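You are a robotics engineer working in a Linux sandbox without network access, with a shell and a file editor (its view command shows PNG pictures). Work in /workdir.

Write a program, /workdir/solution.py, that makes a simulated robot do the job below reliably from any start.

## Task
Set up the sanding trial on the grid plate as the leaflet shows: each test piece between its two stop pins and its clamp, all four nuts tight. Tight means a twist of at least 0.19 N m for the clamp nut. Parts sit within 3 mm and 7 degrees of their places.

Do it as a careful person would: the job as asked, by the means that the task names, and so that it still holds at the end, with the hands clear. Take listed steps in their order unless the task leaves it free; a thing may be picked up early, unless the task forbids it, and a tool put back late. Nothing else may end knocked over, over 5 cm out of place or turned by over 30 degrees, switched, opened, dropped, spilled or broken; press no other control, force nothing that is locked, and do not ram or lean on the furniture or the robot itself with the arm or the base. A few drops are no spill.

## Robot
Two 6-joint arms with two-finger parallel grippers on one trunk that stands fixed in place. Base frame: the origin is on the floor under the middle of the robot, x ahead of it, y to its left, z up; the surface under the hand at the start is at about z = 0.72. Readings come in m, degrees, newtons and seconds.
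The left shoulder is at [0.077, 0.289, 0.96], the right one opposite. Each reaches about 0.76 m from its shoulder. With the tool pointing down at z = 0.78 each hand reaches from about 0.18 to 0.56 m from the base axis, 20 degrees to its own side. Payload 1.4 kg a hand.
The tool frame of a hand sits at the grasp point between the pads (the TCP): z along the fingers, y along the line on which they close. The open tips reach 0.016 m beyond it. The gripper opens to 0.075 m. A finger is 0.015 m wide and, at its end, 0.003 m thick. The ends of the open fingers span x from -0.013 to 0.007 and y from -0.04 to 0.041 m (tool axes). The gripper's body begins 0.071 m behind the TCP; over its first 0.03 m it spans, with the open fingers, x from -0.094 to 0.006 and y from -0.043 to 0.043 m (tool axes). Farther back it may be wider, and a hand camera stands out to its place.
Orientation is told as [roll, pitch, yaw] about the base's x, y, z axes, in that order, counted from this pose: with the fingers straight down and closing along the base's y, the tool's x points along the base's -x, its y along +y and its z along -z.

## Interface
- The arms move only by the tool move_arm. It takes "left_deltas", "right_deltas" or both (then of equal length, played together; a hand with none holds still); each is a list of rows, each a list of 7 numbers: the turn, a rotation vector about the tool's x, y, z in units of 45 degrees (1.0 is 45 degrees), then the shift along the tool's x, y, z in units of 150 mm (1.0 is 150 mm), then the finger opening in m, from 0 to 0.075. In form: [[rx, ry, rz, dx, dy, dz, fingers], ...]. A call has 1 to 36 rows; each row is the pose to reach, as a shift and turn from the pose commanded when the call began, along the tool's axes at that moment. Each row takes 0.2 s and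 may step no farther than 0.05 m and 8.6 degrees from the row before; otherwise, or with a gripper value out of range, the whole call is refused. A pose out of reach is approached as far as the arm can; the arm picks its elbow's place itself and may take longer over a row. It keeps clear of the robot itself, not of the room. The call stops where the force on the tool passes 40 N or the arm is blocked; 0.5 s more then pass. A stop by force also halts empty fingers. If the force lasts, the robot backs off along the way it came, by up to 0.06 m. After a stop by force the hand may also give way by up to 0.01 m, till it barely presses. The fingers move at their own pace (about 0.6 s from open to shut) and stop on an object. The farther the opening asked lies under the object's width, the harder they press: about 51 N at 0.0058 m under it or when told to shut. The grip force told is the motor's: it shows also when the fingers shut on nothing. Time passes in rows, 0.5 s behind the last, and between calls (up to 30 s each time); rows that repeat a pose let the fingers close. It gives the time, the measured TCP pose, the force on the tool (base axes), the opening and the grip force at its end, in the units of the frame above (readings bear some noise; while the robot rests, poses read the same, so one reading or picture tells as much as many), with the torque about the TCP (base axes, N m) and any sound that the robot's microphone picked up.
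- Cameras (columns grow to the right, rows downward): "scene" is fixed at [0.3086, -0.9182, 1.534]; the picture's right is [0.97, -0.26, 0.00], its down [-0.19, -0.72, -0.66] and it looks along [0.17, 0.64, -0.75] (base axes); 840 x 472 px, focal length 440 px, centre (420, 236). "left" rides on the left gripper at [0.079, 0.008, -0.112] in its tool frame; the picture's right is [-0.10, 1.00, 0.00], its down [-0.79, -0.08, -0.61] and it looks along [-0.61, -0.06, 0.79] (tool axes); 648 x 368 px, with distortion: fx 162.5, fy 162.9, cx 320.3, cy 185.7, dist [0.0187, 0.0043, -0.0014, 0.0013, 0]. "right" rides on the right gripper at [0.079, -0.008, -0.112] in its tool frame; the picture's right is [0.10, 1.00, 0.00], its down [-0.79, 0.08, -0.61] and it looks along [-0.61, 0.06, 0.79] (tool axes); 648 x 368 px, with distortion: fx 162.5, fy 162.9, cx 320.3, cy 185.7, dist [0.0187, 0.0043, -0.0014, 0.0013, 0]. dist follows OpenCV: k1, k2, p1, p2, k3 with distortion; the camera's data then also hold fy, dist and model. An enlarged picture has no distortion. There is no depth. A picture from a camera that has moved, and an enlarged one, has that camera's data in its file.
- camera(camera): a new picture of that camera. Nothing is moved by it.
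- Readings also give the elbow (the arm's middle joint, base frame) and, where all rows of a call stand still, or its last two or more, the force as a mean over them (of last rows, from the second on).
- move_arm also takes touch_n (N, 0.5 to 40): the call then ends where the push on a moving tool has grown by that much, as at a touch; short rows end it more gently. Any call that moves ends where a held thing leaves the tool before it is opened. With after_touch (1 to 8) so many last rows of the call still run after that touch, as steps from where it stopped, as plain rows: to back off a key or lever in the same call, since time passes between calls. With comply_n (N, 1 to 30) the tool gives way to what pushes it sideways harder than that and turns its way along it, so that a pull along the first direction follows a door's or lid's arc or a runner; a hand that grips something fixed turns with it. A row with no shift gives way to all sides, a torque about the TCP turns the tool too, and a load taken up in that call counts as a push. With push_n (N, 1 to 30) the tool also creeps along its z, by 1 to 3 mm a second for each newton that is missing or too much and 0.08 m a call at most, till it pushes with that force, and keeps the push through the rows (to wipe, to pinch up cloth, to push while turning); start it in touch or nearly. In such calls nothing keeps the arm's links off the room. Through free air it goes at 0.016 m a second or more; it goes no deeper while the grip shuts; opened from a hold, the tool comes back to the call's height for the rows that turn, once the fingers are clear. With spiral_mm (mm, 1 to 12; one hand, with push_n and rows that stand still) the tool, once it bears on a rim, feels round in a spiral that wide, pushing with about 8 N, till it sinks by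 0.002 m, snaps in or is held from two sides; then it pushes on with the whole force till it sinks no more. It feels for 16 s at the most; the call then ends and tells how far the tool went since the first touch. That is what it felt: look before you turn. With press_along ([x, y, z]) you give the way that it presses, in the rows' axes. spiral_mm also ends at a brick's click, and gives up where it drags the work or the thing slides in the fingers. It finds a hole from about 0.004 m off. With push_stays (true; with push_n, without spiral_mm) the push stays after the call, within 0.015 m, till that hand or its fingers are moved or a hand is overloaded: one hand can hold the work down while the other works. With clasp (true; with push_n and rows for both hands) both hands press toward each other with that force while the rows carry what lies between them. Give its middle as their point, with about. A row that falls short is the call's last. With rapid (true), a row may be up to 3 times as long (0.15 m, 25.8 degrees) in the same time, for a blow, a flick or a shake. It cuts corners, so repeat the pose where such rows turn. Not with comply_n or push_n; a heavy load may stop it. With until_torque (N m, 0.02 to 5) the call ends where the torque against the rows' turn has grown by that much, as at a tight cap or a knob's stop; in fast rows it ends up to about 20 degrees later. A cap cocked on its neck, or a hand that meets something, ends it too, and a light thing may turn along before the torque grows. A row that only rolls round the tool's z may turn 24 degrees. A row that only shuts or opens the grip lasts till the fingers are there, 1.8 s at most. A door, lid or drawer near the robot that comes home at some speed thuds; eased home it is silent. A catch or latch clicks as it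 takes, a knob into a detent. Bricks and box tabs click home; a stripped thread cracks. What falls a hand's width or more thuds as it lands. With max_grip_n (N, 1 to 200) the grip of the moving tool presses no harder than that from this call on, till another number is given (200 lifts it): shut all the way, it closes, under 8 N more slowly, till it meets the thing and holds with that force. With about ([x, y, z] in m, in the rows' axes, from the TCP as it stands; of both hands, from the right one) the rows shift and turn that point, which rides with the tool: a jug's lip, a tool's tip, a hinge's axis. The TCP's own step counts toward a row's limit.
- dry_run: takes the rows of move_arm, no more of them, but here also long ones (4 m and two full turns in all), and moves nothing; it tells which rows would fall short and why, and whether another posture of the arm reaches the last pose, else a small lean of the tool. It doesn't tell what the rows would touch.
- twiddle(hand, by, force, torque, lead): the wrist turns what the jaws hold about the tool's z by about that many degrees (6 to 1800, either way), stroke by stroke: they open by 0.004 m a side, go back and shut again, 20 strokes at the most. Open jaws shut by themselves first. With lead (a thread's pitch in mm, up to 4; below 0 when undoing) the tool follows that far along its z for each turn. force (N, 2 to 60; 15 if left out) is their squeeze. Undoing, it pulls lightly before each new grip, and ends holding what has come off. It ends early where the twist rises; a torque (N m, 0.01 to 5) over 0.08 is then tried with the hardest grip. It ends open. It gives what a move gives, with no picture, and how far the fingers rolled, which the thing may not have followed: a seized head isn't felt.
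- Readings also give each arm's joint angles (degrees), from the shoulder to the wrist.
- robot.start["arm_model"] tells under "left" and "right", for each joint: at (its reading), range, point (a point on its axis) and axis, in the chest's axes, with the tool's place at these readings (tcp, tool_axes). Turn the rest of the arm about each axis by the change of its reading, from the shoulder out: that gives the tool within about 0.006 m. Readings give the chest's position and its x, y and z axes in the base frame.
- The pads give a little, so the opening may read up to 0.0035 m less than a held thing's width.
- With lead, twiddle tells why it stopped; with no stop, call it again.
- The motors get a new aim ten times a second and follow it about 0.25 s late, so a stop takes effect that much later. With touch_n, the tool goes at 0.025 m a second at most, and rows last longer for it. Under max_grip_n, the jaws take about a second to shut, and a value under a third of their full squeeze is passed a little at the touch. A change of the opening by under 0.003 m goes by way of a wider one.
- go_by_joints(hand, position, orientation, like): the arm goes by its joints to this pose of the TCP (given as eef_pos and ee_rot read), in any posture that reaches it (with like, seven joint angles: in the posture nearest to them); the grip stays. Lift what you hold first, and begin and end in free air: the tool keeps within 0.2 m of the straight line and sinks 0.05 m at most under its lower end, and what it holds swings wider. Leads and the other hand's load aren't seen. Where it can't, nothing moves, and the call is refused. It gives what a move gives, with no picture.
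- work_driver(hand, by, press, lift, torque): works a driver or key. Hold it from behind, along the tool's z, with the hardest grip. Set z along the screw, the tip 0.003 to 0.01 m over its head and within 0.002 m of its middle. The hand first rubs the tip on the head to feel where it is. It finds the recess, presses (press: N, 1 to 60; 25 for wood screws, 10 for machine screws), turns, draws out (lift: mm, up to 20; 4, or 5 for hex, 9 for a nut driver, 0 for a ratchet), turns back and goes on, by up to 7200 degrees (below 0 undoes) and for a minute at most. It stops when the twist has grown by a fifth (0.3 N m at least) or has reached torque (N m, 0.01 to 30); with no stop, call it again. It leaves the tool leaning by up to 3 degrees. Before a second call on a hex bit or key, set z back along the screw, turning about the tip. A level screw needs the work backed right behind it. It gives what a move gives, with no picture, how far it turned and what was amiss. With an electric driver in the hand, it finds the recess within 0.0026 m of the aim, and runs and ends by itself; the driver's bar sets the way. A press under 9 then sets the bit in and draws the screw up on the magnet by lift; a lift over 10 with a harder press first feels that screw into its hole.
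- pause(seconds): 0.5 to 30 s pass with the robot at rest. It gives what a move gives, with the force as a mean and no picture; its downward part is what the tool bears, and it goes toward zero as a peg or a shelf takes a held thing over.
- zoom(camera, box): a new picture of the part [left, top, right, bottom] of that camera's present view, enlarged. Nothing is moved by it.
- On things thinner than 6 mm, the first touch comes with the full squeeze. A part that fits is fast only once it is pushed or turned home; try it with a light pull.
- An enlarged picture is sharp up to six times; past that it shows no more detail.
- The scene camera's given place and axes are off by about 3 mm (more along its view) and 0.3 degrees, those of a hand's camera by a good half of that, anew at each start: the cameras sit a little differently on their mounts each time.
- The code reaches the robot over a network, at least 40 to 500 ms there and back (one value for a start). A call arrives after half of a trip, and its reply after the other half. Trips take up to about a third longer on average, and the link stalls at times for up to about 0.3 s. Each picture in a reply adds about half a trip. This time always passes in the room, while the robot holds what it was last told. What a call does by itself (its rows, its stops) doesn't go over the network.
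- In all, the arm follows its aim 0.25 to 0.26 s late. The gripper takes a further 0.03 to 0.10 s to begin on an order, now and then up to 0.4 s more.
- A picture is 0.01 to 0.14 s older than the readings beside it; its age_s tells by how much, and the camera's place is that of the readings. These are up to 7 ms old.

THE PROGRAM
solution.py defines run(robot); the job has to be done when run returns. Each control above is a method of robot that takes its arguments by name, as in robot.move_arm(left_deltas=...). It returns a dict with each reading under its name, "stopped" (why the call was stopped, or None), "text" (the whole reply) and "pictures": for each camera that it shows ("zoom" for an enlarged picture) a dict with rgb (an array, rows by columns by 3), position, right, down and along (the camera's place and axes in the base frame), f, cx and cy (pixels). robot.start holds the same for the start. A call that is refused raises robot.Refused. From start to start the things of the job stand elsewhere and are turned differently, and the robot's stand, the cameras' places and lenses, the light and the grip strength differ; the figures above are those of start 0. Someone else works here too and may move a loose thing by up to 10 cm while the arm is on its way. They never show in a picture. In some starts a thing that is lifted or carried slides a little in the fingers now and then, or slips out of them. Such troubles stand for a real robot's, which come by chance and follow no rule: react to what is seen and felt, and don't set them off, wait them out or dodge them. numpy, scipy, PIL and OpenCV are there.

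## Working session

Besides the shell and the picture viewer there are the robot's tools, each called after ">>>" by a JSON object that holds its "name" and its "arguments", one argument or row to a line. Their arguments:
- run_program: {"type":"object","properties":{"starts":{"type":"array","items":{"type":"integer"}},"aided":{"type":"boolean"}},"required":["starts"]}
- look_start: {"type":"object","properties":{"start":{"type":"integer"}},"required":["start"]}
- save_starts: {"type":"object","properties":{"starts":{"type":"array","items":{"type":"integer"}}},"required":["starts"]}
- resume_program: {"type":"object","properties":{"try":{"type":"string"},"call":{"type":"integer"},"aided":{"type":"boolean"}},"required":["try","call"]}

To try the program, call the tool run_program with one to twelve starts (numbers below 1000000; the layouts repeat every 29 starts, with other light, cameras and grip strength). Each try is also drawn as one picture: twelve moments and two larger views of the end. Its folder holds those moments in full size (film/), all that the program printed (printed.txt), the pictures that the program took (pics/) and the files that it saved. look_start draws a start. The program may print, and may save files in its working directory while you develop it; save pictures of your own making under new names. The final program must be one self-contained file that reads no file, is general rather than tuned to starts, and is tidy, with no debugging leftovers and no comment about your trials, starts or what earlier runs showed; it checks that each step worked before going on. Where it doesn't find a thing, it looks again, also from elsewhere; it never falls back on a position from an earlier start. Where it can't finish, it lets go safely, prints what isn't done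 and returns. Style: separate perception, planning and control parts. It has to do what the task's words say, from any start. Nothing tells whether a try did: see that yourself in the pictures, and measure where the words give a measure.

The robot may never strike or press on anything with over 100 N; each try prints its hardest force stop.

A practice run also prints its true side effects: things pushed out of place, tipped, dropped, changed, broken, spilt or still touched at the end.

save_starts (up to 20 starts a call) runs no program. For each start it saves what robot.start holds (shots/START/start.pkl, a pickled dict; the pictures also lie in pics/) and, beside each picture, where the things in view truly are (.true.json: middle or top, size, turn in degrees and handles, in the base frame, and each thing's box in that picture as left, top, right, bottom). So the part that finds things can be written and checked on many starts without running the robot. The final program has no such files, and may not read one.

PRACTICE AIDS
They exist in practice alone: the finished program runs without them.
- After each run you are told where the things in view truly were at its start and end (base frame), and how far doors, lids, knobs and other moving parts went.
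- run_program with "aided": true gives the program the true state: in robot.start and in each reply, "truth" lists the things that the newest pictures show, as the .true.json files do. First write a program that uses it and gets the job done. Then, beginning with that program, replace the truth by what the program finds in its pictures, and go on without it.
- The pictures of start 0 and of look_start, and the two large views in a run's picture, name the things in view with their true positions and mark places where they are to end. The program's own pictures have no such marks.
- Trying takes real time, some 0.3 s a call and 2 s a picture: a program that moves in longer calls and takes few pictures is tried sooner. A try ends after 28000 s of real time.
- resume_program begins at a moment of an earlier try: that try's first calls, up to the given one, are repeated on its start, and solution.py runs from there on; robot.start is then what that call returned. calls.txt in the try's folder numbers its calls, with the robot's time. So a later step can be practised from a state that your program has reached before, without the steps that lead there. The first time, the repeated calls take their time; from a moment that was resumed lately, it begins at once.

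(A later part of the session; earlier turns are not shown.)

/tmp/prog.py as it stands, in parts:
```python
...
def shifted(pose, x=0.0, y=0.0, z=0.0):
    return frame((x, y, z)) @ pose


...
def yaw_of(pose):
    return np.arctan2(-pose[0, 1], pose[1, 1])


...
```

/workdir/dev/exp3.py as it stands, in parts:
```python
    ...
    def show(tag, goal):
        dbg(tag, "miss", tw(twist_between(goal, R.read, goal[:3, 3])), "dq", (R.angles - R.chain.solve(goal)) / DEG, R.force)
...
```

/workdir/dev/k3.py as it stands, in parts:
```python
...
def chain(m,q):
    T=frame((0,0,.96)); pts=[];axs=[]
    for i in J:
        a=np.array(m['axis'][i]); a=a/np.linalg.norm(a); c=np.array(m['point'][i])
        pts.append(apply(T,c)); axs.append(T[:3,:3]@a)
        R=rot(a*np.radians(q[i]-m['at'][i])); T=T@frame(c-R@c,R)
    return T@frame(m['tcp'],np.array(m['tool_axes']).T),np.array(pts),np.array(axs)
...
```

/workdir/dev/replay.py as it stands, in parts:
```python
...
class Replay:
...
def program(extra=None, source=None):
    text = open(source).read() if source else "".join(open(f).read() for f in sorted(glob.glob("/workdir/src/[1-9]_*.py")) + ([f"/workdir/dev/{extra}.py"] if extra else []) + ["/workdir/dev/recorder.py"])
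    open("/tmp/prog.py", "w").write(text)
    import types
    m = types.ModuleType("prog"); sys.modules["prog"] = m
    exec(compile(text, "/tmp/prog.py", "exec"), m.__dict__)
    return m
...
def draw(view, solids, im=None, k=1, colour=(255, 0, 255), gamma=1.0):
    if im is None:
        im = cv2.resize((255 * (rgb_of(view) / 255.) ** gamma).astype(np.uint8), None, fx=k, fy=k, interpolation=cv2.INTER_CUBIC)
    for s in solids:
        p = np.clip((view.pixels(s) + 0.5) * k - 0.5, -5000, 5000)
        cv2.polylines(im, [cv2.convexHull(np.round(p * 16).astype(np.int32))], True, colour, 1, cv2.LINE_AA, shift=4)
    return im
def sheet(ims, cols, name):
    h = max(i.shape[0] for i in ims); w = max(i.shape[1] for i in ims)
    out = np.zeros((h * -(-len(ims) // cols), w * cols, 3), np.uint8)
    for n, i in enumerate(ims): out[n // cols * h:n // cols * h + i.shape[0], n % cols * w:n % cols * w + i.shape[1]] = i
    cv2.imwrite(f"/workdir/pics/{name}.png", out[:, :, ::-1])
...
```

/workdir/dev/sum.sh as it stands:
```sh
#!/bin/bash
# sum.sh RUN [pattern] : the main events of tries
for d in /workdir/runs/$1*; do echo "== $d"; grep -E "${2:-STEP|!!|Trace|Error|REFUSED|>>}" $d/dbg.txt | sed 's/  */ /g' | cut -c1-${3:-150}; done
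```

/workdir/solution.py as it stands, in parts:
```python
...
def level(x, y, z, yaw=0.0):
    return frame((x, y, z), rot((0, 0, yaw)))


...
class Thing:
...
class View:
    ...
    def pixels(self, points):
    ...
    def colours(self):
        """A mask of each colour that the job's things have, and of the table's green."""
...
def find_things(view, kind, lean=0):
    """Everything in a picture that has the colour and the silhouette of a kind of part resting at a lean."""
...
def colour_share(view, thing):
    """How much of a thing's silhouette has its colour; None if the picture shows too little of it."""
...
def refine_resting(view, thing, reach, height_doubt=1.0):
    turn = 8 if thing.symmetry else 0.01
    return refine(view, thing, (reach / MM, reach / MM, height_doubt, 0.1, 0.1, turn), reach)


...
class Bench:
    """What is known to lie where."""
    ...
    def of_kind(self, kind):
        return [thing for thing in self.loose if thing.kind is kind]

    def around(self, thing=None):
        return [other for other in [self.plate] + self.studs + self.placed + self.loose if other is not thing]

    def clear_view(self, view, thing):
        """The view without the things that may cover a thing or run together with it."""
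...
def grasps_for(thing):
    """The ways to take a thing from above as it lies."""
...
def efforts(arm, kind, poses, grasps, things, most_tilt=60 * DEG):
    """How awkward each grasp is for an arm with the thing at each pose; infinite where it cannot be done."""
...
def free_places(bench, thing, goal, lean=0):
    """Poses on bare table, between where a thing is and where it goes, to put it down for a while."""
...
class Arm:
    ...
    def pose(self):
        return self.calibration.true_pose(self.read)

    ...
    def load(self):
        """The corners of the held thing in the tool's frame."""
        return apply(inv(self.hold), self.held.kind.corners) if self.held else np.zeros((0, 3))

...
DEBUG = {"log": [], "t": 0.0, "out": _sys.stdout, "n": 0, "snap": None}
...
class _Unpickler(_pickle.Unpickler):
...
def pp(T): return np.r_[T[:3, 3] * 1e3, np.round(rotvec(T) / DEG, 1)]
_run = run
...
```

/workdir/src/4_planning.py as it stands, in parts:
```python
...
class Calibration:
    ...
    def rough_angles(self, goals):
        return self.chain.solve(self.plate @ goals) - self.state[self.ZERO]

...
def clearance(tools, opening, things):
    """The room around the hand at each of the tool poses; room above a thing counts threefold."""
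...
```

>>> {"name": "run_program", "arguments": {
  "starts": [7,12,3]
}}

```text
start 7: the program ran to its end; ended at 1574 s after 1182 calls; force stops 0; side effects: none; picture: runs/028_start7/film.png
truly, at the start (base frame, m): beech test piece middle [0.27, 0.135, 0.734], turned -95.0 degrees; stop pin middle [0.509, -0.352, 0.743], turned -78.0 degrees; stop pin middle [0.518, -0.391, 0.743], turned -78.0 degrees; side clamp middle [0.212, -0.371, 0.725], turned -113.0 degrees; primed test piece middle [0.327, 0.277, 0.734], turned -77.0 degrees; stop pin middle [0.526, -0.43, 0.743], turned -78.0 degrees; stop pin middle [0.534, -0.469, 0.743], turned -78.0 degrees; side clamp middle [0.213, -0.475, 0.725], turned -74.0 degrees; brass test piece middle [0.428, 0.157, 0.734], turned -105.0 degrees; stop pin middle [0.549, -0.344, 0.743], turned -78.0 degrees; stop pin middle [0.557, -0.383, 0.743], turned -78.0 degrees; side clamp middle [0.414, -0.33, 0.725], turned -69.0 degrees; lacquered test piece middle [0.584, 0.241, 0.734], turned -164.0 degrees; stop pin middle [0.565, -0.422, 0.743], turned -78.0 degrees; stop pin middle [0.573, -0.461, 0.743], turned -78.0 degrees; side clamp middle [0.312, -0.475, 0.725], turned -9.0 degrees
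truly, at the end (base frame, m): beech test piece middle [0.39, 0.045, 0.75], turned -90.0 degrees; stop pin middle [0.462, 0.028, 0.738], turned -29.0 degrees; stop pin middle [0.462, 0.06, 0.738], turned -30.0 degrees; side clamp middle [0.297, 0.044, 0.741], turned -91.0 degrees; primed test piece middle [0.374, -0.052, 0.75], turned -90.0 degrees; stop pin middle [0.43, -0.068, 0.738], turned -15.0 degrees; stop pin middle [0.366, -0.164, 0.738], turned 0.0 degrees; side clamp middle [0.297, -0.052, 0.741], turned -91.0 degrees; brass test piece middle [0.34, -0.148, 0.75], turned -90.0 degrees; stop pin middle [0.43, -0.036, 0.738], turned -15.0 degrees; stop pin middle [0.366, -0.132, 0.738], turned -45.0 degrees; side clamp middle [0.297, -0.245, 0.741], turned -92.0 degrees; lacquered test piece middle [0.357, -0.244, 0.75], turned 90.0 degrees; stop pin middle [0.398, -0.228, 0.738], turned -59.0 degrees; stop pin middle [0.398, -0.26, 0.738], turned -45.0 degrees; side clamp middle [0.297, -0.148, 0.741], turned -91.0 degrees
Stopped: the left hand has no room to turn the nut
Not done: nut at D

start 12: the program ran to its end; ended at 606 s after 500 calls; force stops 0; side effects: none; picture: runs/028_start12/film.png
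truly, at the start (base frame, m): beech test piece middle [0.269, 0.15, 0.734], turned -106.0 degrees; stop pin middle [0.571, -0.215, 0.743], turned -108.0 degrees; stop pin middle [0.559, -0.253, 0.743], turned -108.0 degrees; side clamp middle [0.221, -0.32, 0.725], turned -104.0 degrees; primed test piece middle [0.253, 0.237, 0.734], turned -84.0 degrees; stop pin middle [0.546, -0.291, 0.743], turned -108.0 degrees; stop pin middle [0.534, -0.329, 0.743], turned -108.0 degrees; side clamp middle [0.266, -0.452, 0.725], turned -86.0 degrees; brass test piece middle [0.57, 0.036, 0.734], turned -52.0 degrees; stop pin middle [0.609, -0.227, 0.743], turned -108.0 degrees; stop pin middle [0.597, -0.265, 0.743], turned -108.0 degrees; side clamp middle [0.304, -0.324, 0.725], turned -84.0 degrees; lacquered test piece middle [0.449, 0.142, 0.734], turned -69.0 degrees; stop pin middle [0.584, -0.303, 0.743], turned -108.0 degrees; stop pin middle [0.572, -0.341, 0.743], turned -108.0 degrees; side clamp middle [0.452, -0.347, 0.725], turned -2.0 degrees
truly, at the end (base frame, m): beech test piece middle [0.388, 0.043, 0.75], turned -90.0 degrees; stop pin middle [0.43, -0.068, 0.738], turned -105.0 degrees; stop pin middle [0.43, -0.036, 0.738], turned -75.0 degrees; side clamp middle [0.221, -0.32, 0.725], turned -104.0 degrees; primed test piece middle [0.374, -0.052, 0.75], turned -90.0 degrees; stop pin middle [0.462, 0.06, 0.738], turned -60.0 degrees; side clamp middle [0.266, -0.452, 0.725], turned -86.0 degrees; brass test piece middle [0.57, 0.036, 0.734], turned -52.0 degrees; stop pin middle [0.398, -0.26, 0.738], turned -120.0 degrees; stop pin middle [0.398, -0.228, 0.738], turned -107.0 degrees; side clamp middle [0.304, -0.324, 0.725], turned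 -84.0 degrees; lacquered test piece middle [0.449, 0.142, 0.734], turned -69.0 degrees; stop pin middle [0.366, -0.164, 0.738], turned -90.0 degrees; stop pin middle [0.366, -0.132, 0.738], turned -75.0 degrees; side clamp middle [0.452, -0.347, 0.725], turned -2.0 degrees; clamp nut middle [0.202, -0.512, 0.728], turned -59.0 degrees
Stopped: no loose brass test piece was found
Not done: brass test piece at C
Not done: lacquered test piece at D
Not done: clamp at A
Not done: clamp at B
Not done: clamp at C
Not done: clamp at D
Not done: nut at A
Not done: nut at B
Not done: nut at C
Not done: nut at D

start 3: the program ran to its end; ended at 550 s after 401 calls; force stops 0; side effects: none; picture: runs/028_start3/film.png
truly, at the start (base frame, m): beech test piece middle [0.412, 0.038, 0.734], turned -85.0 degrees; stop pin middle [0.623, -0.484, 0.743], turned -110.0 degrees; stop pin middle [0.609, -0.522, 0.743], turned -110.0 degrees; side clamp middle [0.328, -0.453, 0.725], turned -67.0 degrees; primed test piece middle [0.367, 0.153, 0.734], turned -102.0 degrees; stop pin middle [0.595, -0.559, 0.743], turned -110.0 degrees; stop pin middle [0.581, -0.597, 0.743], turned -110.0 degrees; side clamp middle [0.302, -0.52, 0.725], turned -103.0 degrees; brass test piece middle [0.645, -0.063, 0.734], turned -25.0 degrees; stop pin middle [0.66, -0.498, 0.743], turned -110.0 degrees; stop pin middle [0.646, -0.535, 0.743], turned -110.0 degrees; side clamp middle [0.488, -0.509, 0.725], turned 175.0 degrees; lacquered test piece middle [0.542, 0.137, 0.734], turned 142.0 degrees; stop pin middle [0.632, -0.573, 0.743], turned -110.0 degrees; stop pin middle [0.619, -0.61, 0.743], turned -110.0 degrees; side clamp middle [0.407, -0.513, 0.725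], turned -95.0 degrees
truly, at the end (base frame, m): beech test piece middle [0.488, -0.057, 0.75], turned -90.0 degrees; stop pin middle [0.562, -0.073, 0.738], turned -60.0 degrees; stop pin middle [0.53, -0.136, 0.738], turned -74.0 degrees; side clamp middle [0.328, -0.453, 0.725], turned -67.0 degrees; primed test piece middle [0.472, -0.152, 0.75], turned 90.0 degrees; stop pin middle [0.562, -0.04, 0.738], turned -59.0 degrees; stop pin middle [0.53, -0.168, 0.738], turned -59.0 degrees; side clamp middle [0.302, -0.52, 0.725], turned -103.0 degrees; brass test piece middle [0.645, -0.063, 0.734], turned -25.0 degrees; stop pin middle [0.466, -0.232, 0.738], turned -75.0 degrees; stop pin middle [0.466, -0.264, 0.738], turned -90.0 degrees; side clamp middle [0.488, -0.509, 0.725], turned 175.0 degrees; lacquered test piece middle [0.542, 0.137, 0.734], turned 142.0 degrees; stop pin middle [0.498, -0.328, 0.738], turned -90.0 degrees; stop pin middle [0.498, -0.36, 0.738], turned -91.0 degrees; side clamp middle [0.407, -0.513, 0.725], turned -95.0 degrees
Stopped: no way was found to bring the brass test piece to its place
Not done: brass test piece at C
Not done: lacquered test piece at D
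Not done: clamp at A
Not done: clamp at B
Not done: clamp at C
Not done: clamp at D
Not done: nut at A
Not done: nut at B
Not done: nut at C
Not done: nut at D
```

```bash
cd /workdir; dev/sum.sh 028 "!!|Trace|Error|REFUSED" 110; echo; awk '/STEP nut A/{f=1} f' runs/028_start7/dbg.txt | grep -E "STEP|turns|stroke|sink|>> move" | sed 's/  */ /g' | cut -c1-110 | head -60
```

```text
== /workdir/runs/028_start12
#499 603s !! no loose brass test piece was found
== /workdir/runs/028_start3
#400 540s !! no way was found to bring the brass test piece to its place
#400 540s !! no way was found to bring the brass test piece to its place
#400 540s !! no way was found to bring the brass test piece to its place
#400 540s !! no way was found to bring the brass test piece to its place
#400 540s !! no way was found to bring the brass test piece to its place
#400 540s !! no way was found to bring the brass test piece to its place
#400 540s !! no way was found to bring the brass test piece to its place
#400 540s !! no way was found to bring the brass test piece to its place
#400 540s !! no way was found to bring the brass test piece to its place
#400 540s !! no way was found to bring the brass test piece to its place
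== /workdir/runs/028_start7
#517 521s !! the brass test piece does not sit well
#1182 1574s !! the left hand has no room to turn the nut
#1182 1574s !! the left hand has no room to turn the nut
#1182 1574s !! the left hand has no room to turn the nut
#1182 1574s !! the left hand has no room to turn the nut
#1182 1574s !! the left hand has no room to turn the nut
#1182 1574s !! the left hand has no room to turn the nut
#1182 1574s !! the left hand has no room to turn the nut
#1182 1574s !! the left hand has no room to turn the nut
#1182 1574s !! the left hand has no room to turn the nut
#1182 1574s !! the left hand has no room to turn the nut

#754 786s STEP nut A
#767 798s turns [151.02 -58.98]
#783 817s sink 2 [-0.05 0.14 5.65 0.17 0.03 0.05] [0.7 0.4 2.7]
#788 827s turns [146.04 -58.96]
#799 850s stroke False [ 0.36 -0.21 5.84 0.03 -0.27] [ 1. -0.1 0.1] 0.0231
#808 869s stroke False [-0.23 0.66 2.94 0.19 -0. ] [-2.3 -3.2 0.6] 0.0235
#820 892s stroke False [-0.19 1.02 2.59 0.38 0.14] [ 1.7 1.7 -0.6] 0.0236
#830 912s stroke False [-0.01 0.16 2.98 0.24 0.11] [-0.1 -0.3 0.3] 0.0236
#840 933s stroke False [-0.25 0.64 2.87 0.33 0.06] [ 0.5 -1.8 2. ] 0.0235
#852 955s stroke False [-0.44 0.46 1.64 0.19 0.02] [-2.9 -2.9 0.9] 0.0231
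#861 976s stroke False [-0.02 0.1 0.28 -0.15 -0.14] [ 2. 0.2 -0.4] 0.0231
#870 995s stroke False [ 0.14 0.1 -2.68 0.14 -0.08] [ 0. -0.4 0.7] 0.0235
#880 1015s stroke False [-0.47 0.67 -1.11 0.02 0.12] [ 1.4 -2.2 0.2] 0.0236
#889 1033s >> move_arm ['stopped in row 18 (right hand): the torque grew by the amount asked; the commanded po
#891 1035s stroke True [ 1.52 -0.1 -1.41 0.28 0.01] [1.3 2.6 0.1] 0.0236
#896 1039s STEP nut B
#909 1053s turns [146.98 -68.02]
#917 1065s sink 2 [-0.76 0.14 5.69 -0.4 -0.3 0.14] [0.2 0.5 2.4]
#922 1075s turns [146.98 -68.02]
#932 1098s stroke False [ 0.06 -0.09 4.3 -0.08 -0.08] [ 3.7 -0.5 -1.1] 0.0231
#943 1120s stroke False [-0.25 0.7 4.59 0.26 0.07] [ 1.7 -0.2 0.2] 0.0235
#954 1142s stroke False [-0.05 0.15 3.16 0.18 0.11] [ 0.6 -1.6 1.9] 0.0236
#965 1163s stroke False [-0.42 1.08 1.68 0.41 0.1 ] [ 1.7 -0.2 1. ] 0.0236
#974 1183s stroke False [-0.04 0.48 1.18 0.4 0.24] [ 2. 1.9 -0.3] 0.0235
#983 1202s stroke False [-0.08 -0.14 0.28 0.23 0.38] [-4.3 -2.2 -0.6] 0.0231
#992 1222s stroke False [-0.43 0.38 -0.29 -0.01 0.41] [ 0.4 -1.8 0.2] 0.0231
#1001 1243s stroke False [-0.01 0.77 0.13 0.35 0.54] [1.2 0.8 2.4] 0.0235
#1011 1264s stroke False [-0.42 0.1 -1.53 -0.06 0.33] [ 1.2 -0.1 0. ] 0.0236
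#1020 1279s >> move_arm ['stopped in row 5 (right hand): the torque grew by the amount asked; the commanded po
#1022 1281s stroke True [-0.06 -0.18 -2.06 -0. 0.58] [-3.2 -1.9 1.1] 0.0236
#1027 1285s STEP nut C
#1040 1302s turns [148.37 -81.63]
#1050 1316s sink 2 [-0.8 0.36 5.06 -0.09 0.56 -0.18] [-1.9 -0.2 5.3]
#1055 1326s turns [148.38 -81.62]
#1064 1350s stroke False [-0.11 0.75 2.78 0.06 0.36] [ 0.5 -1.4 1.2] 0.0236
#1073 1371s stroke False [-0.17 0.82 2.81 0.14 0.3 ] [ 1.7 -1. -0.1] 0.0231
#1083 1392s stroke False [-0.16 0.93 2.51 0.22 -0.06] [ 2. -2. 0.9] 0.0236
#1095 1416s stroke False [-0.04 0.6 1.62 0.07 0.09] [ 2. -1.7 0.6] 0.0235
#1104 1436s stroke False [-0.07 0.72 1.05 0.15 0.18] [3.5 0.5 0.8] 0.0231
#1115 1460s stroke False [-0.49 2.12 -0.03 0.3 0.21] [ 1.9 -1.4 1.6] 0.0236
#1125 1481s stroke False [-0.44 1.85 0.69 0.38 0.43] [-1. -2.5 2.7] 0.0236
#1137 1507s stroke False [-0.36 1.03 0.16 0.09 0.14] [ 1.5 -0.5 3.3] 0.0231
#1148 1527s >> move_arm ['stopped in row 16 (right hand): the torque grew by the amount asked; the commanded p
#1149 1528s stroke True [ 0.76 0.07 -1.22 0.25 -0.05] [-0.8 -0.6 4.7] 0.0236
#1154 1532s STEP nut D
#1168 1546s turns [ 133.8 -101.2]
#1176 1558s sink 2 [ 3.35 0.92 7.7 0.23 -0.34 0.06] [-3.3 0.1 9.3]
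#1182 1574s STEP nut D
#1182 1574s STEP nut D
#1182 1574s STEP nut D
#1182 1574s STEP nut D
#1182 1574s STEP nut D
#1182 1574s STEP nut D
#1182 1574s STEP nut D
#1182 1574s STEP nut D
#1182 1574s STEP nut D
```

```bash
cd /workdir && awk -F'[# ]' '($2>=1168 && $2<=1182) || ($2>=886 && $2<=896)' runs/028_start7/dbg.txt | grep -v -E "STEP|!!|move miss" | sed 's/  */ /g' | cut -c1-150 | head -44; awk -F'[# ]' '($2>=490 && $2<=517)' runs/028_start7/dbg.txt | grep -E "laid|measured|miss" | tail -7 | sed 's/  */ /g' | cut -c1-150
```

```text
#886 1026s settle [ 0.5 0.13 -0.27 -0.08 0.25 0.12] [1. 1. 0.4]
#888 1028s twist 141 [ 0.22 -0.17 0.08] [-2.3 -0.8 1. ]
#889 1033s >> move_arm ['stopped in row 18 (right hand): the torque grew by the amount asked; the commanded pose is now the measured one']
#889 1033s twist 19 [-0.34 0.04 -0.06] [ 0.3 0.6 -0.2]
#890 1034s twist 18 [ 0.22 -0.06 0.24] [-1.2 -2.4 2.1]
#891 1035s twist 15 [0.17 0.08 0.44] [1.3 2.6 0.1]
#891 1035s stroke True [ 1.52 -0.1 -1.41 0.28 0.01] [1.3 2.6 0.1] 0.0236
#895 1039s plate [-0.19 0.28 0.18 -0.02 -0.09 -0.03] sd [0.23 0.14 0.26] 0.56 13
#896 1039s measured nut [-0.07 -0.86 0.3 0.02 -0. 0. ] 0.64
#896 1039s leg right final cost 0.0 tilts [0, 0] yaws -15 45 width 25
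#1168 1546s turns [ 133.8 -101.2]
#1170 1552s plate [-0.02 0.23 0.13 0.06 -0.05 0.06] sd [0.12 0.12 0.18] 0.53 15
#1171 1552s hold [-0.27 0.03 0.35 0.31 -0.17 -0.56] 0.81
#1173 1554s plate [-0.04 -0.17 0.06 -0.02 -0.07 -0.03] sd [0.12 0.11 0.17] 0.48 15
#1173 1554s line up 7 [ 3.53 1.81 -6.02 0.69 -0.46 -0.02] [-0.2 -0.4 1.1]
#1175 1556s plate [-0.15 0.09 0.04 0.03 -0.02 0.03] sd [0.11 0.11 0.16] 0.5 15
#1175 1556s line up 3 [-0.66 -0.13 -3.18 -0.15 0.23 -0.05] [-0.6 0.8 1.3]
#1176 1558s sink 2 [ 3.35 0.92 7.7 0.23 -0.34 0.06] [-3.3 0.1 9.3]
#1177 1559s twist 128 [0. 0.06 0.06] [-2.7 -1.9 3.3]
#1178 1567s twist -102 [ 0.23 -0.17 0.05] [ 0.6 -1.8 -0.9]
#504 512s move miss [ 2.09 -1.88 0.73 0.01 -0.21 0.13] way 4 [-2.5 3.5 -4.4]
#506 513s move miss [ 0.55 1.65 -0.62 0.06 -0.12 -0.07] way 5 [ 0.7 -1.4 -5.1]
#508 514s move miss [-1.61 0.57 -0.57 0.03 0.2 -0.07] way 2 [-1.1 2. -3.5]
#510 516s move miss [-0.41 0.47 1.54 -0.02 0.18 -0.01] way 5 [-3.7 5.3 -3.8]
#512 516s laid [ 1.54 -1.9 0.4 -0.08 -0.06 -0.08] [-3.7 5.3 -3.8]
#515 521s move miss [ 2.19 -0.43 0.84 -0.01 -0.01 0.05] way 35 [-1. 0. -1.8]
#517 521s measured brass test piece [-2. 1.94 -0.41 -0.01 -0. -0.14] 0.76
```

View /workdir/runs/028_start7/film.png

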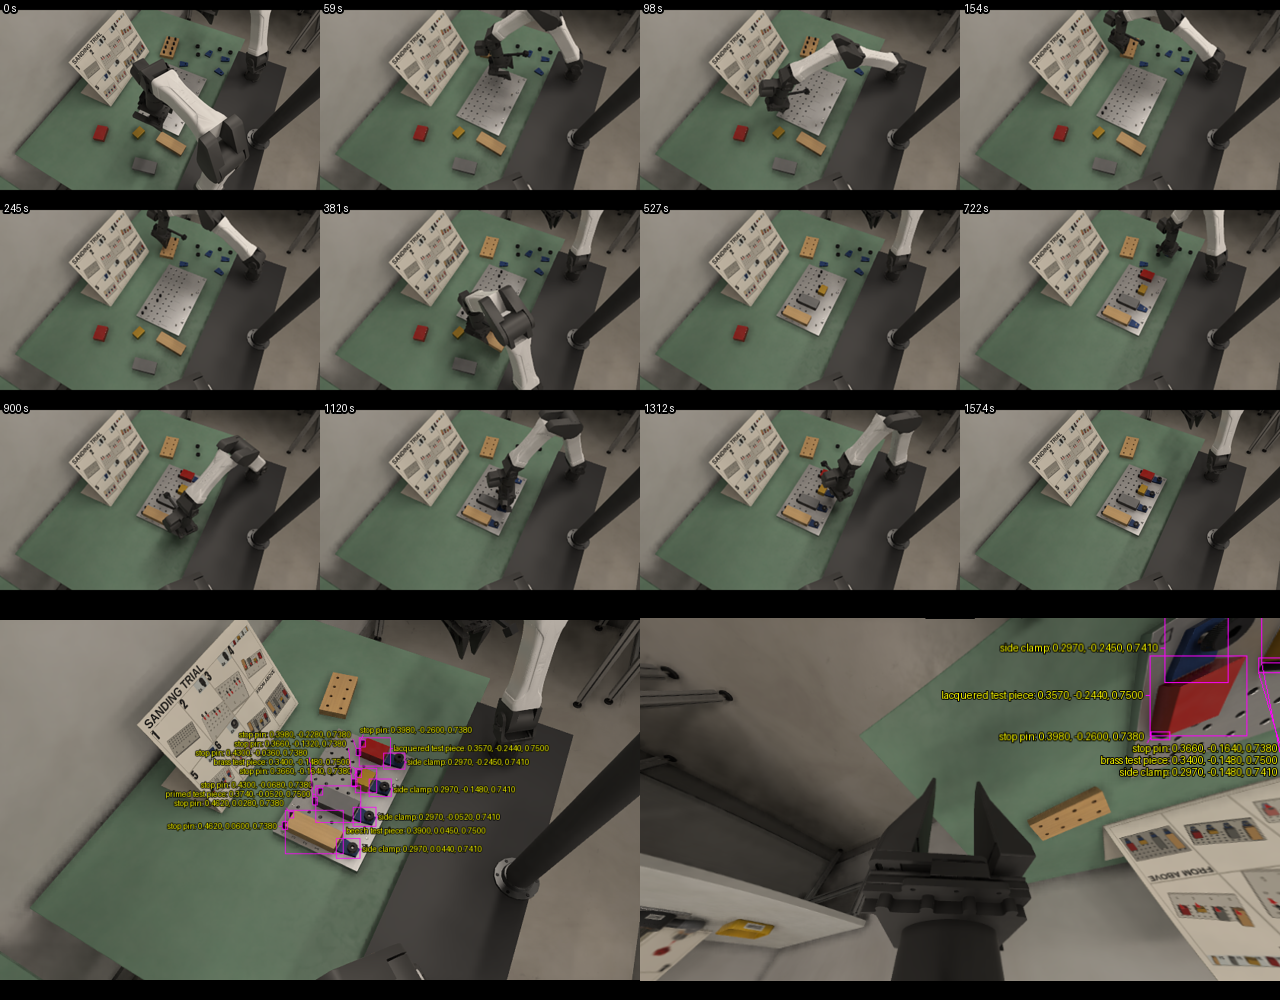

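```bash
cd /workdir && grep -E "knows.*(brass|lacq)|STEP (brass|primed)" runs/028_start12/dbg.txt | sed 's/  */ /g' | cut -c1-110 | head -6; grep -E "knows.*(brass)|STEP (brass)|leg " runs/028_start3/dbg.txt | tail -14| head -5 | sed 's/  */ /g' | cut -c1-110; grep camera runs/028_start12/calls.txt | head -12 | tr '\n' ' '; python3 dev/show.py 028_start12 15 17 19 21 raw
```

```text
#24 41s knows lacquered test piece [442.96 142.38 731.07 0.3 0.9 21.5 ] 0.82
#24 41s knows brass test piece [563.39 38.48 729. 0.4 0.8 38.7 ] 0.9
#50 90s knows lacquered test piece [455.98 133.52 726.98 0.2 1. 19.7 ] 0.8
#50 90s knows brass test piece [574.83 25.89 724.86 0.3 1. 38.4 ] 0.76
#388 453s STEP primed test piece B
#452 519s STEP brass test piece C
#279 380s leg right final cost 1.8 tilts [40, 40] yaws -21 0 width 13
#306 417s leg right final cost 1.8 tilts [40, 40] yaws -20 0 width 13
#334 453s leg right final cost 0.2 tilts [10, 10] yaws 5 0 width 50
#365 491s leg right final cost 1.4 tilts [-10, -10] yaws 168 0 width 50
#400 540s STEP brass test piece C
4 4.7 s camera 6 7.7 s camera 8 11.8 s camera 10 16.4 s camera 12 20.9 s camera 14 25.1 s camera 16 28.6 s camera 18 31.4 s camera 20 34.4 s camera 22 37.5 s camera 24 40.8 s camera 28 48.8 s camera no picture at 15
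no picture at 17
no picture at 19
no picture at 21Traceback (most recent call last):
  File "/workdir/dev/show.py", line 36, in <module>
    sheet(ims, 2 if len(ims) > 1 else 1, "show")
    ~~~~~^^^^^^^^^^^^^^^^^^^^^^^^^^^^^^^^^^^^^^^
  File "/workdir/dev/replay.py", line 46, in sheet
    h = max(i.shape[0] for i in ims); w = max(i.shape[1] for i in ims)
ValueError: max() iterable argument is empty
```

View /workdir/pics/show.png

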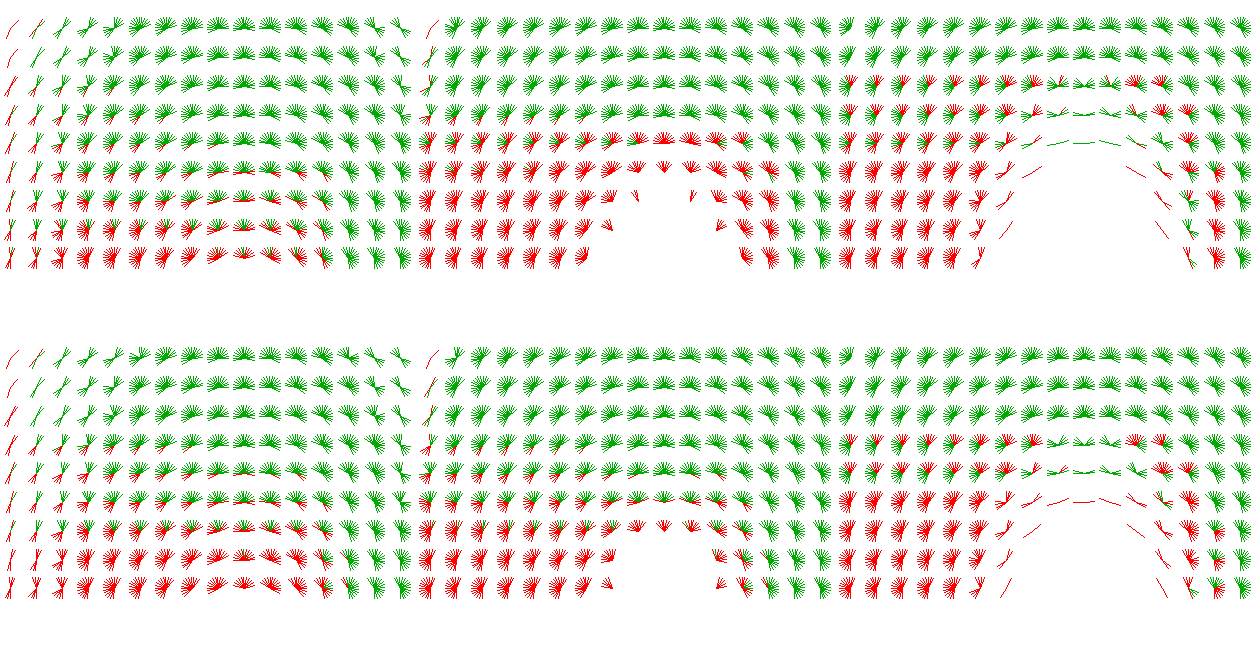

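```bash
cd /workdir && cat > /tmp/t.py <<'EOF'
import sys; sys.path.insert(0,'/workdir/dev')
from show import *
folder = glob.glob("/workdir/runs/028_start12*")[0]
m = program(source=folder + "/solution.py"); m.DEBUG["out"] = open("/tmp/show.txt", "w")
np.set_printoptions(precision=2,suppress=True,linewidth=200)
nt=m.Bench.notice; ims=[]
def notice(self,view,kinds):
    had=self.of_kind(m.BRASS); old=[m.Thing(t.kind,t.pose.copy()) for t in had]; nt(self,view,kinds); now=self.of_kind(m.BRASS)
    if had and not now: print(m.DEBUG["n"],"removed",m.pp(old[0].pose),m.colour_share(self.clear_view(view,old[0]),old[0]),file=sys.stderr); ims.append(draw(view,old[0].solids,gamma=.7)); notice.t=old[0]
    if 452<m.DEBUG["n"]<465:
        f=m.find_things(view,m.BRASS); px=view.pixels(notice.t.middle).astype(int)
        print(m.DEBUG["n"],[(m.pp(t.pose),round(t.score,2),round(m.refine_resting(view,t,5e-3,.3).score,2)) for t in f],px,m.colour_share(view,notice.t),file=sys.stderr)
        if len(ims)<4 and m.colour_share(view,notice.t) is not None:
            im=draw(view,[],gamma=.7); im[view.colours()["yellow"]]=(255,0,255); ims.append(im)
            l=cv2.GaussianBlur(view.log,(0,0),.7)[px[1],px[0]]; print("   red,blue",l[0]-l[1],l[2]-l[1],file=sys.stderr)
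m.Bench.notice=notice
with contextlib.redirect_stdout(io.StringIO()):
    try: m._run(Replay(folder, m.DEBUG, stop=465))
    except (End, m.Trouble) as e: pass
sheet(ims,2,"show")
EOF
python3 /tmp/t.py 2>&1 | tail -20
```

```text
137 removed [204.37 137.25 -16.02   0.     0.    39.3 ] None
454 [] [362 164] None
456 [] [269 199] None
458 [(array([205.  , 136.47, -16.  ,   0.  ,   0.  ,  52.5 ]), 0.59, np.float64(0.69))] [305 103] 0.6255707762557078
   red,blue 0.22302055 -0.9520273
460 [] [204 155] 0.6111111111111112
   red,blue 0.20092392 -0.8871565
462 [] [343 261] None
```

View /workdir/pics/show.png

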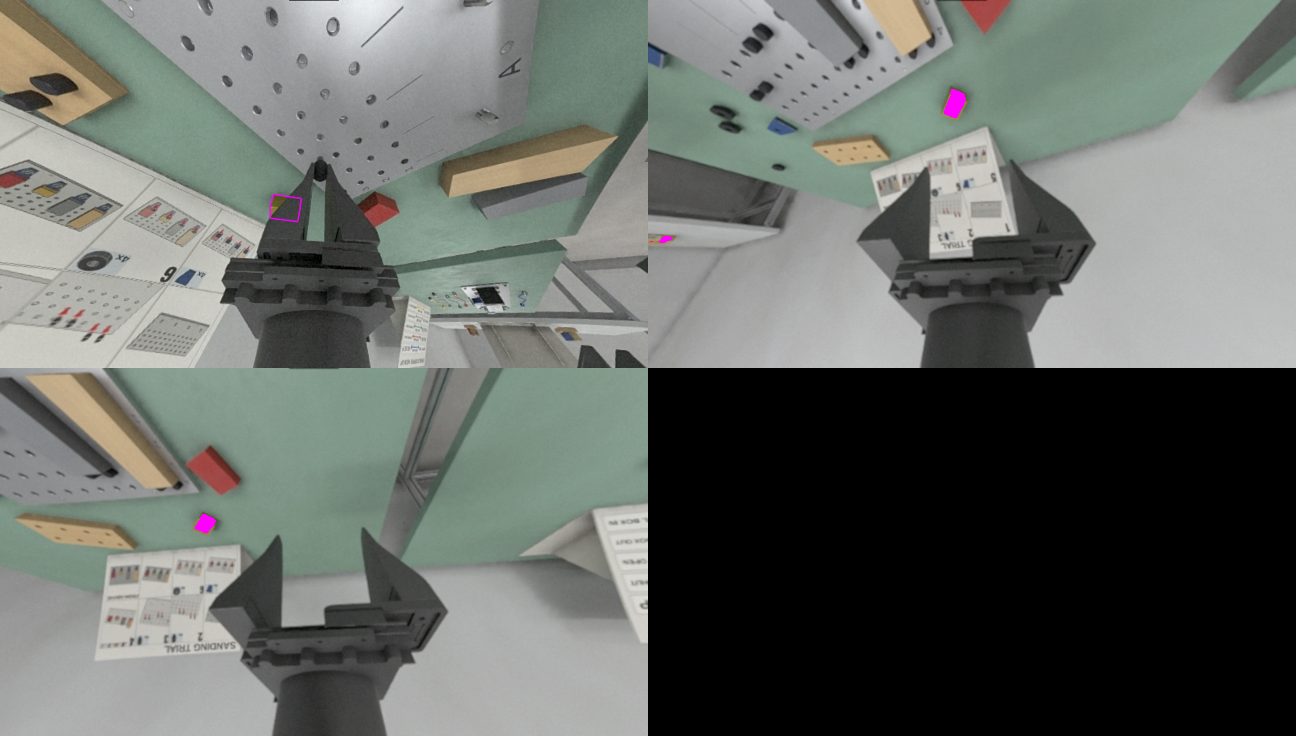

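```bash
cd /workdir && cat > /tmp/t.py <<'EOF'
import sys; sys.path.insert(0,'/workdir/dev')
from show import *
folder = glob.glob("/workdir/runs/028_start12*")[0]
m = program(source=folder + "/solution.py"); m.DEBUG["out"] = open("/tmp/show.txt", "w")
np.set_printoptions(precision=2,suppress=True,linewidth=200)
en=m.Bench._enter
def enter(self,t):
    old=list(self.loose); en(self,t)
    for o in old:
        if o not in self.loose: print(m.DEBUG["n"],o.kind.name,m.pp(o.pose)[:3],round(o.score,2),"displaced by",t.kind.name,m.pp(t.pose),round(t.score,2),file=sys.stderr)
m.Bench._enter=enter
with contextlib.redirect_stdout(io.StringIO()):
    try: m._run(Replay(folder, m.DEBUG, stop=140))
    except (End, m.Trouble) as e: pass
# start 3 plan
m = program(); m.DEBUG["robot"]=None
d=m._Unpickler(open("runs/028_start3/snap_400.pkl","rb")).load(); b=d["bench"]
for t in b.loose: print(t.kind.name,m.pp(t.pose),round(t.score,2))
t=b.of_kind(m.BRASS)[0]; g=m.grasps_for(t); goal=[s for s in d["steps"] if s.kind is m.BRASS][0].place
for arm in d["arms"]:
    print(arm.side); print(m.efforts(arm,t.kind,[t.pose],g,b.around(t)).reshape(4,-1)); print(m.efforts(arm,t.kind,[goal,goal@m.level(0,0,0,np.pi)],g,b.around(t)).min(0).reshape(4,-1))
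print(len(m.free_places(b,t,goal)), sorted({tuple(np.round(p[:2,3]*1e3).astype(int).tolist()) for p in m.free_places(b,t,goal)}))
cv2.imwrite("pics/show.png",cv2.resize(b.bare.T[::-1,::-1].astype(np.uint8)*255,None,fx=4,fy=4,interpolation=0))
EOF
python3 /tmp/t.py 2>&1 | tail -42
```

```text
137 brass test piece [204.37 137.25 -16.02] 0.76 displaced by nut [203.62 120.07 -16.     0.    -0.     0.  ] 0.86
lacquered test piece [ 76.3  337.89 -16.02   0.    -0.    52.4 ] 0.87
nut [ -34.29 -398.51  -16.01    0.      0.      0.  ] 0.75
pin rack [ 155.94 -347.09  -15.69    0.     -0.1   159.4 ] 0.93
clamp [-146.86 -256.67  -15.98    0.     -0.     22.7 ] 0.99
clamp [-174.4  -317.85  -16.     -0.     -0.    -12.9 ] 0.87
nut [ -96.1  -394.57  -16.      0.      0.      0.  ] 0.83
nut [-101.67 -459.38  -16.      0.      0.      0.  ] 0.87
clamp [  22.93 -299.79  -16.      0.     -0.    -94.6 ] 0.75
nut [  46.42 -450.73  -16.02   -0.     -0.     -0.  ] 0.91
brass test piece [179.84 137.16 -16.03   0.    -0.    65.1 ] 0.75
right
[[inf inf inf inf inf inf inf inf inf inf]
 [inf inf inf inf inf inf inf inf inf inf]
 [inf inf inf inf inf inf inf inf inf inf]
 [inf inf inf inf inf inf inf inf inf inf]]
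[[ inf  inf 1.75 0.06 0.   0.06 0.23 0.51 0.91 1.9 ]
 [ inf  inf 1.75 0.06 0.   0.06 0.23 0.51 0.91 1.9 ]
 [ inf  inf  inf  inf  inf 1.63 2.38 2.97 3.53  inf]
 [ inf  inf  inf  inf  inf 1.63 2.38 2.97 3.53  inf]]
left
[[inf inf inf inf inf inf inf inf inf inf]
 [inf inf inf inf inf inf inf inf inf inf]
 [inf inf inf inf inf inf inf inf inf inf]
 [inf inf inf inf inf inf inf inf inf inf]]
[[inf inf inf inf inf inf inf inf inf inf]
 [inf inf inf inf inf inf inf inf inf inf]
 [inf inf inf inf inf inf inf inf inf inf]
 [inf inf inf inf inf inf inf inf inf inf]]
408 [(-160, 0), (-160, 80), (-100, 240), (-60, -240), (0, 380), (20, -240), (20, 400), (60, 420), (100, 240), (160, 220), (160, 260), (180, -180), (180, -20), (180, 0), (180, 20), (180, 40), (180, 100), (180, 140), (180, 160), (200, -180), (200, -160), (200, -140), (200, -100), (200, 0), (200, 20), (200, 100), (200, 120), (200, 320), (200, 340), (220, -200), (220, 100), (220, 120), (240, -220), (260, 340)]
```

View /workdir/pics/show.png

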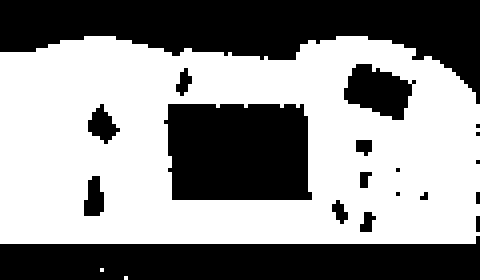

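```bash
cd /workdir && cat > /tmp/t.py <<'EOF'
import sys; sys.path.insert(0,'/workdir/dev')
from show import *
np.set_printoptions(precision=0,suppress=True,linewidth=200)
m = program(); m.DEBUG["robot"]=None
d=m._Unpickler(open("runs/028_start3/snap_400.pkl","rb")).load(); b=d["bench"]
t=b.of_kind(m.BRASS)[0]; g=m.grasps_for(t); arm=d["right"]
print(np.array(arm.robot is None), arm.chain.lengths*1e3, (arm.chain.limits/m.DEG).T)
tools=np.array([t.pose@x.tool for x in g])
for x,T in zip(g,tools):
    a=arm.calibration.rough_angles(T); a2=arm.calibration.rough_angles(m.shifted(T,z=.056))
    if a[2]>1e-3 and abs(a[5])<2.2: print(round(x.width*1e3),round(m.yaw_of(T)/m.DEG),round(np.arccos(-T[2,2])/m.DEG),a/m.DEG,a2/m.DEG,m.clearance(T[None],x.opening,b.around(t))*1e3)
import json
P=[]
for f in sorted(glob.glob("shots/*/pics/*scene*.true.json"),key=lambda f:int(f.split("/")[1])):
    j=json.load(open(f)); j=j if isinstance(j,list) else j.get("things",j)
    print(f.split("/")[1],[(x["name"][:4],*np.round(np.array(x["middle"][:2])*1e3).astype(int).tolist(),int(1e3*min(np.hypot(x["middle"][0]-.06,abs(x["middle"][1])-.3),9))) for x in j if "piece" in x["name"]])
EOF
python3 /tmp/t.py 2>&1 | tail -42; python3 -c "
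import pickle;s=pickle.load(open('/workdir/shots/0/start.pkl','rb'));print(s['arm_model']['right']['range'])"
```

```text
True [264. 252.  74.] [[-148.  -88.   20.  -88.    2. -118.]
 [ 173.  118.  160.   88.  178.  118.]]
50 65 40 [ 30.  95.  14. 105. 112. -26.] [ 30.  90.  14. 110. 112. -26.] [18.]
50 65 30 [ 29.  93.  14.  98. 107. -30.] [ 29.  88.  14. 103. 107. -30.] [19.]
50 65 20 [ 28.  91.  14.  91. 102. -33.] [ 28.  86.  14.  96. 102. -33.] [21.]
50 65 10 [ 27.  89.  14.  85.  96. -36.] [ 27.  84.  14.  89.  96. -36.] [24.]
50 65 0 [ 25.  88.  14.  78.  90. -38.] [ 25.  83.  14.  83.  90. -38.] [24.]
50 65 10 [ 23.  88.  14.  71.  84. -39.] [ 23.  82.  14.  76.  84. -39.] [24.]
50 65 20 [ 21.  88.  14.  64.  76. -40.] [ 21.  82.  14.  69.  76. -40.] [21.]
50 65 30 [ 19.  89.  14.  56.  69. -40.] [ 19.  83.  14.  62.  69. -40.] [19.]
50 65 40 [ 17.  85.  24.  42.  62. -38.] [ 17.  84.  14.  53.  62. -38.] [18.]
50 65 50 [ 15.  74.  52.  17.  54. -35.] [ 15.  68.  51.  24.  54. -35.] [1.]
36 -25 40 [ 14.  95.  14. 104.  67.  34.] [ 14.  91.  14. 109.  67.  34.] [18.]
36 -25 30 [15. 93. 14. 97. 72. 38.] [ 15.  88.  14. 102.  72.  38.] [19.]
36 -25 20 [16. 91. 14. 91. 77. 42.] [16. 86. 14. 95. 77. 42.] [21.]
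36 -25 10 [18. 89. 14. 84. 84. 45.] [18. 84. 14. 89. 84. 45.] [24.]
36 -25 0 [20. 88. 14. 78. 90. 47.] [20. 83. 14. 83. 90. 47.] [27.]
36 -25 10 [22. 88. 14. 71. 97. 48.] [22. 82. 14. 77. 97. 48.] [24.]
36 -25 20 [ 24.  88.  14.  65. 105.  49.] [ 24.  82.  14.  70. 105.  49.] [21.]
36 -25 30 [ 26.  88.  14.  57. 113.  49.] [ 26.  83.  14.  63. 113.  49.] [19.]
36 -25 40 [ 28.  90.  14.  49. 121.  48.] [ 28.  84.  14.  55. 121.  48.] [2.]
36 -25 50 [ 31.  77.  45.  24. 129.  46.] [ 31.  71.  44.  31. 129.  46.] [1.]
36 155 40 [  34.   78.   51.   27.  123. -125.] [  34.   71.   53.   33.  123. -126.] [-6.]
36 155 30 [  32.   82.   37.   44.  115. -124.] [  32.   76.   36.   50.  115. -124.] [-6.]
36 155 20 [  30.   91.   14.   63.  106. -124.] [  30.   84.   14.   69.  106. -124.] [14.]
36 155 10 [  28.   89.   14.   71.   98. -125.] [  28.   83.   14.   77.   98. -125.] [24.]
Traceback (most recent call last):
  File "/tmp/t.py", line 16, in <module>
    print(f.split("/")[1],[(x["name"][:4],*np.round(np.array(x["middle"][:2])*1e3).astype(int).tolist(),int(1e3*min(np.hypot(x["middle"][0]-.06,abs(x["middle"][1])-.3),9))) for x in j if "piece" in x["name"]])
                                                             ~^^^^^^^^^^
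KeyError: 'middle'
[[-148.0, 173.0], [-88.0, 118.0], [0.0, 0.0], [2.0, 175.0], [-88.0, 88.0], [2.0, 178.0], [-118.0, 118.0]]
```

```bash
cd /workdir && ls shots | sort -n | tr '\n' ' '; python3 - <<'EOF'
import json,glob
f=sorted(glob.glob("shots/3/pics/*.true.json")); print(f)
j=json.load(open(f[-1])); print(type(j), (j if isinstance(j,list) else list(j.items()))[:2] if isinstance(j,list) else {k:(v[:2] if isinstance(v,list) else v) for k,v in j.items()})
EOF
cat dev/util.py | head -40
```

```text
0 1 2 3 4 5 6 7 8 9 10 11 12 13 14 ['shots/3/pics/000_left.true.json', 'shots/3/pics/000_right.true.json', 'shots/3/pics/000_scene.true.json']
<class 'dict'> {'time_s': 0.0, 'things': [{'name': 'beech test piece', 'centre': [0.412, 0.038, 0.734], 'size': [0.05, 0.132, 0.028], 'yaw': -85.0, 'tilt': 0, 'foot_top_z': [0.72, 0.748], 'box': [385, 309, 472, 362]}, {'name': 'stop pin', 'centre': [0.623, -0.484, 0.743], 'size': [0.013, 0.013, 0.028], 'yaw': -110.0, 'tilt': 0, 'foot_top_z': [0.729, 0.757], 'box': [412, 98, 418, 108]}]}
import numpy as np, cv2, json, pickle, glob
def load(path):
    j = json.load(open(path.replace('.png', '.json')))
    j = {k: (np.array(v) if isinstance(v, list) else v) for k, v in j.items()}
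    j['rgb'] = cv2.imread(path)[:, :, ::-1].copy()
    return j
def proj(p, P):
    P = np.atleast_2d(P) - p['position']
    c = np.stack([P @ p['right'], P @ p['down'], P @ p['along']], -1)
    return np.stack([p['f']*c[:,0]/c[:,2]+p['cx'], p['f']*c[:,1]/c[:,2]+p['cy']], -1)
def back(p, uv, z):
    uv = np.atleast_2d(uv).astype(float)
    d = ((uv[:,0:1]-p['cx'])/p['f'])*p['right'] + ((uv[:,1:2]-p['cy'])/p['f'])*p['down'] + p['along']
    return p['position'] + d*((z-p['position'][2])/d[:,2:3])
def ortho(p, x0, x1, y0, y1, z, res):
    xs = np.arange(x1, x0, -res); ys = np.arange(y1, y0, -res)
    X, Y = np.meshgrid(xs, ys, indexing='ij')
    uv = proj(p, np.stack([X.ravel(), Y.ravel(), np.full(X.size, z)], -1)).reshape(X.shape+(2,)).astype(np.float32)
    return cv2.remap(p['rgb'], uv[...,0], uv[...,1], cv2.INTER_CUBIC)
def save(n, im): cv2.imwrite('/workdir/pics/'+n+'.png', im[:, :, ::-1] if im.ndim==3 else im)
```

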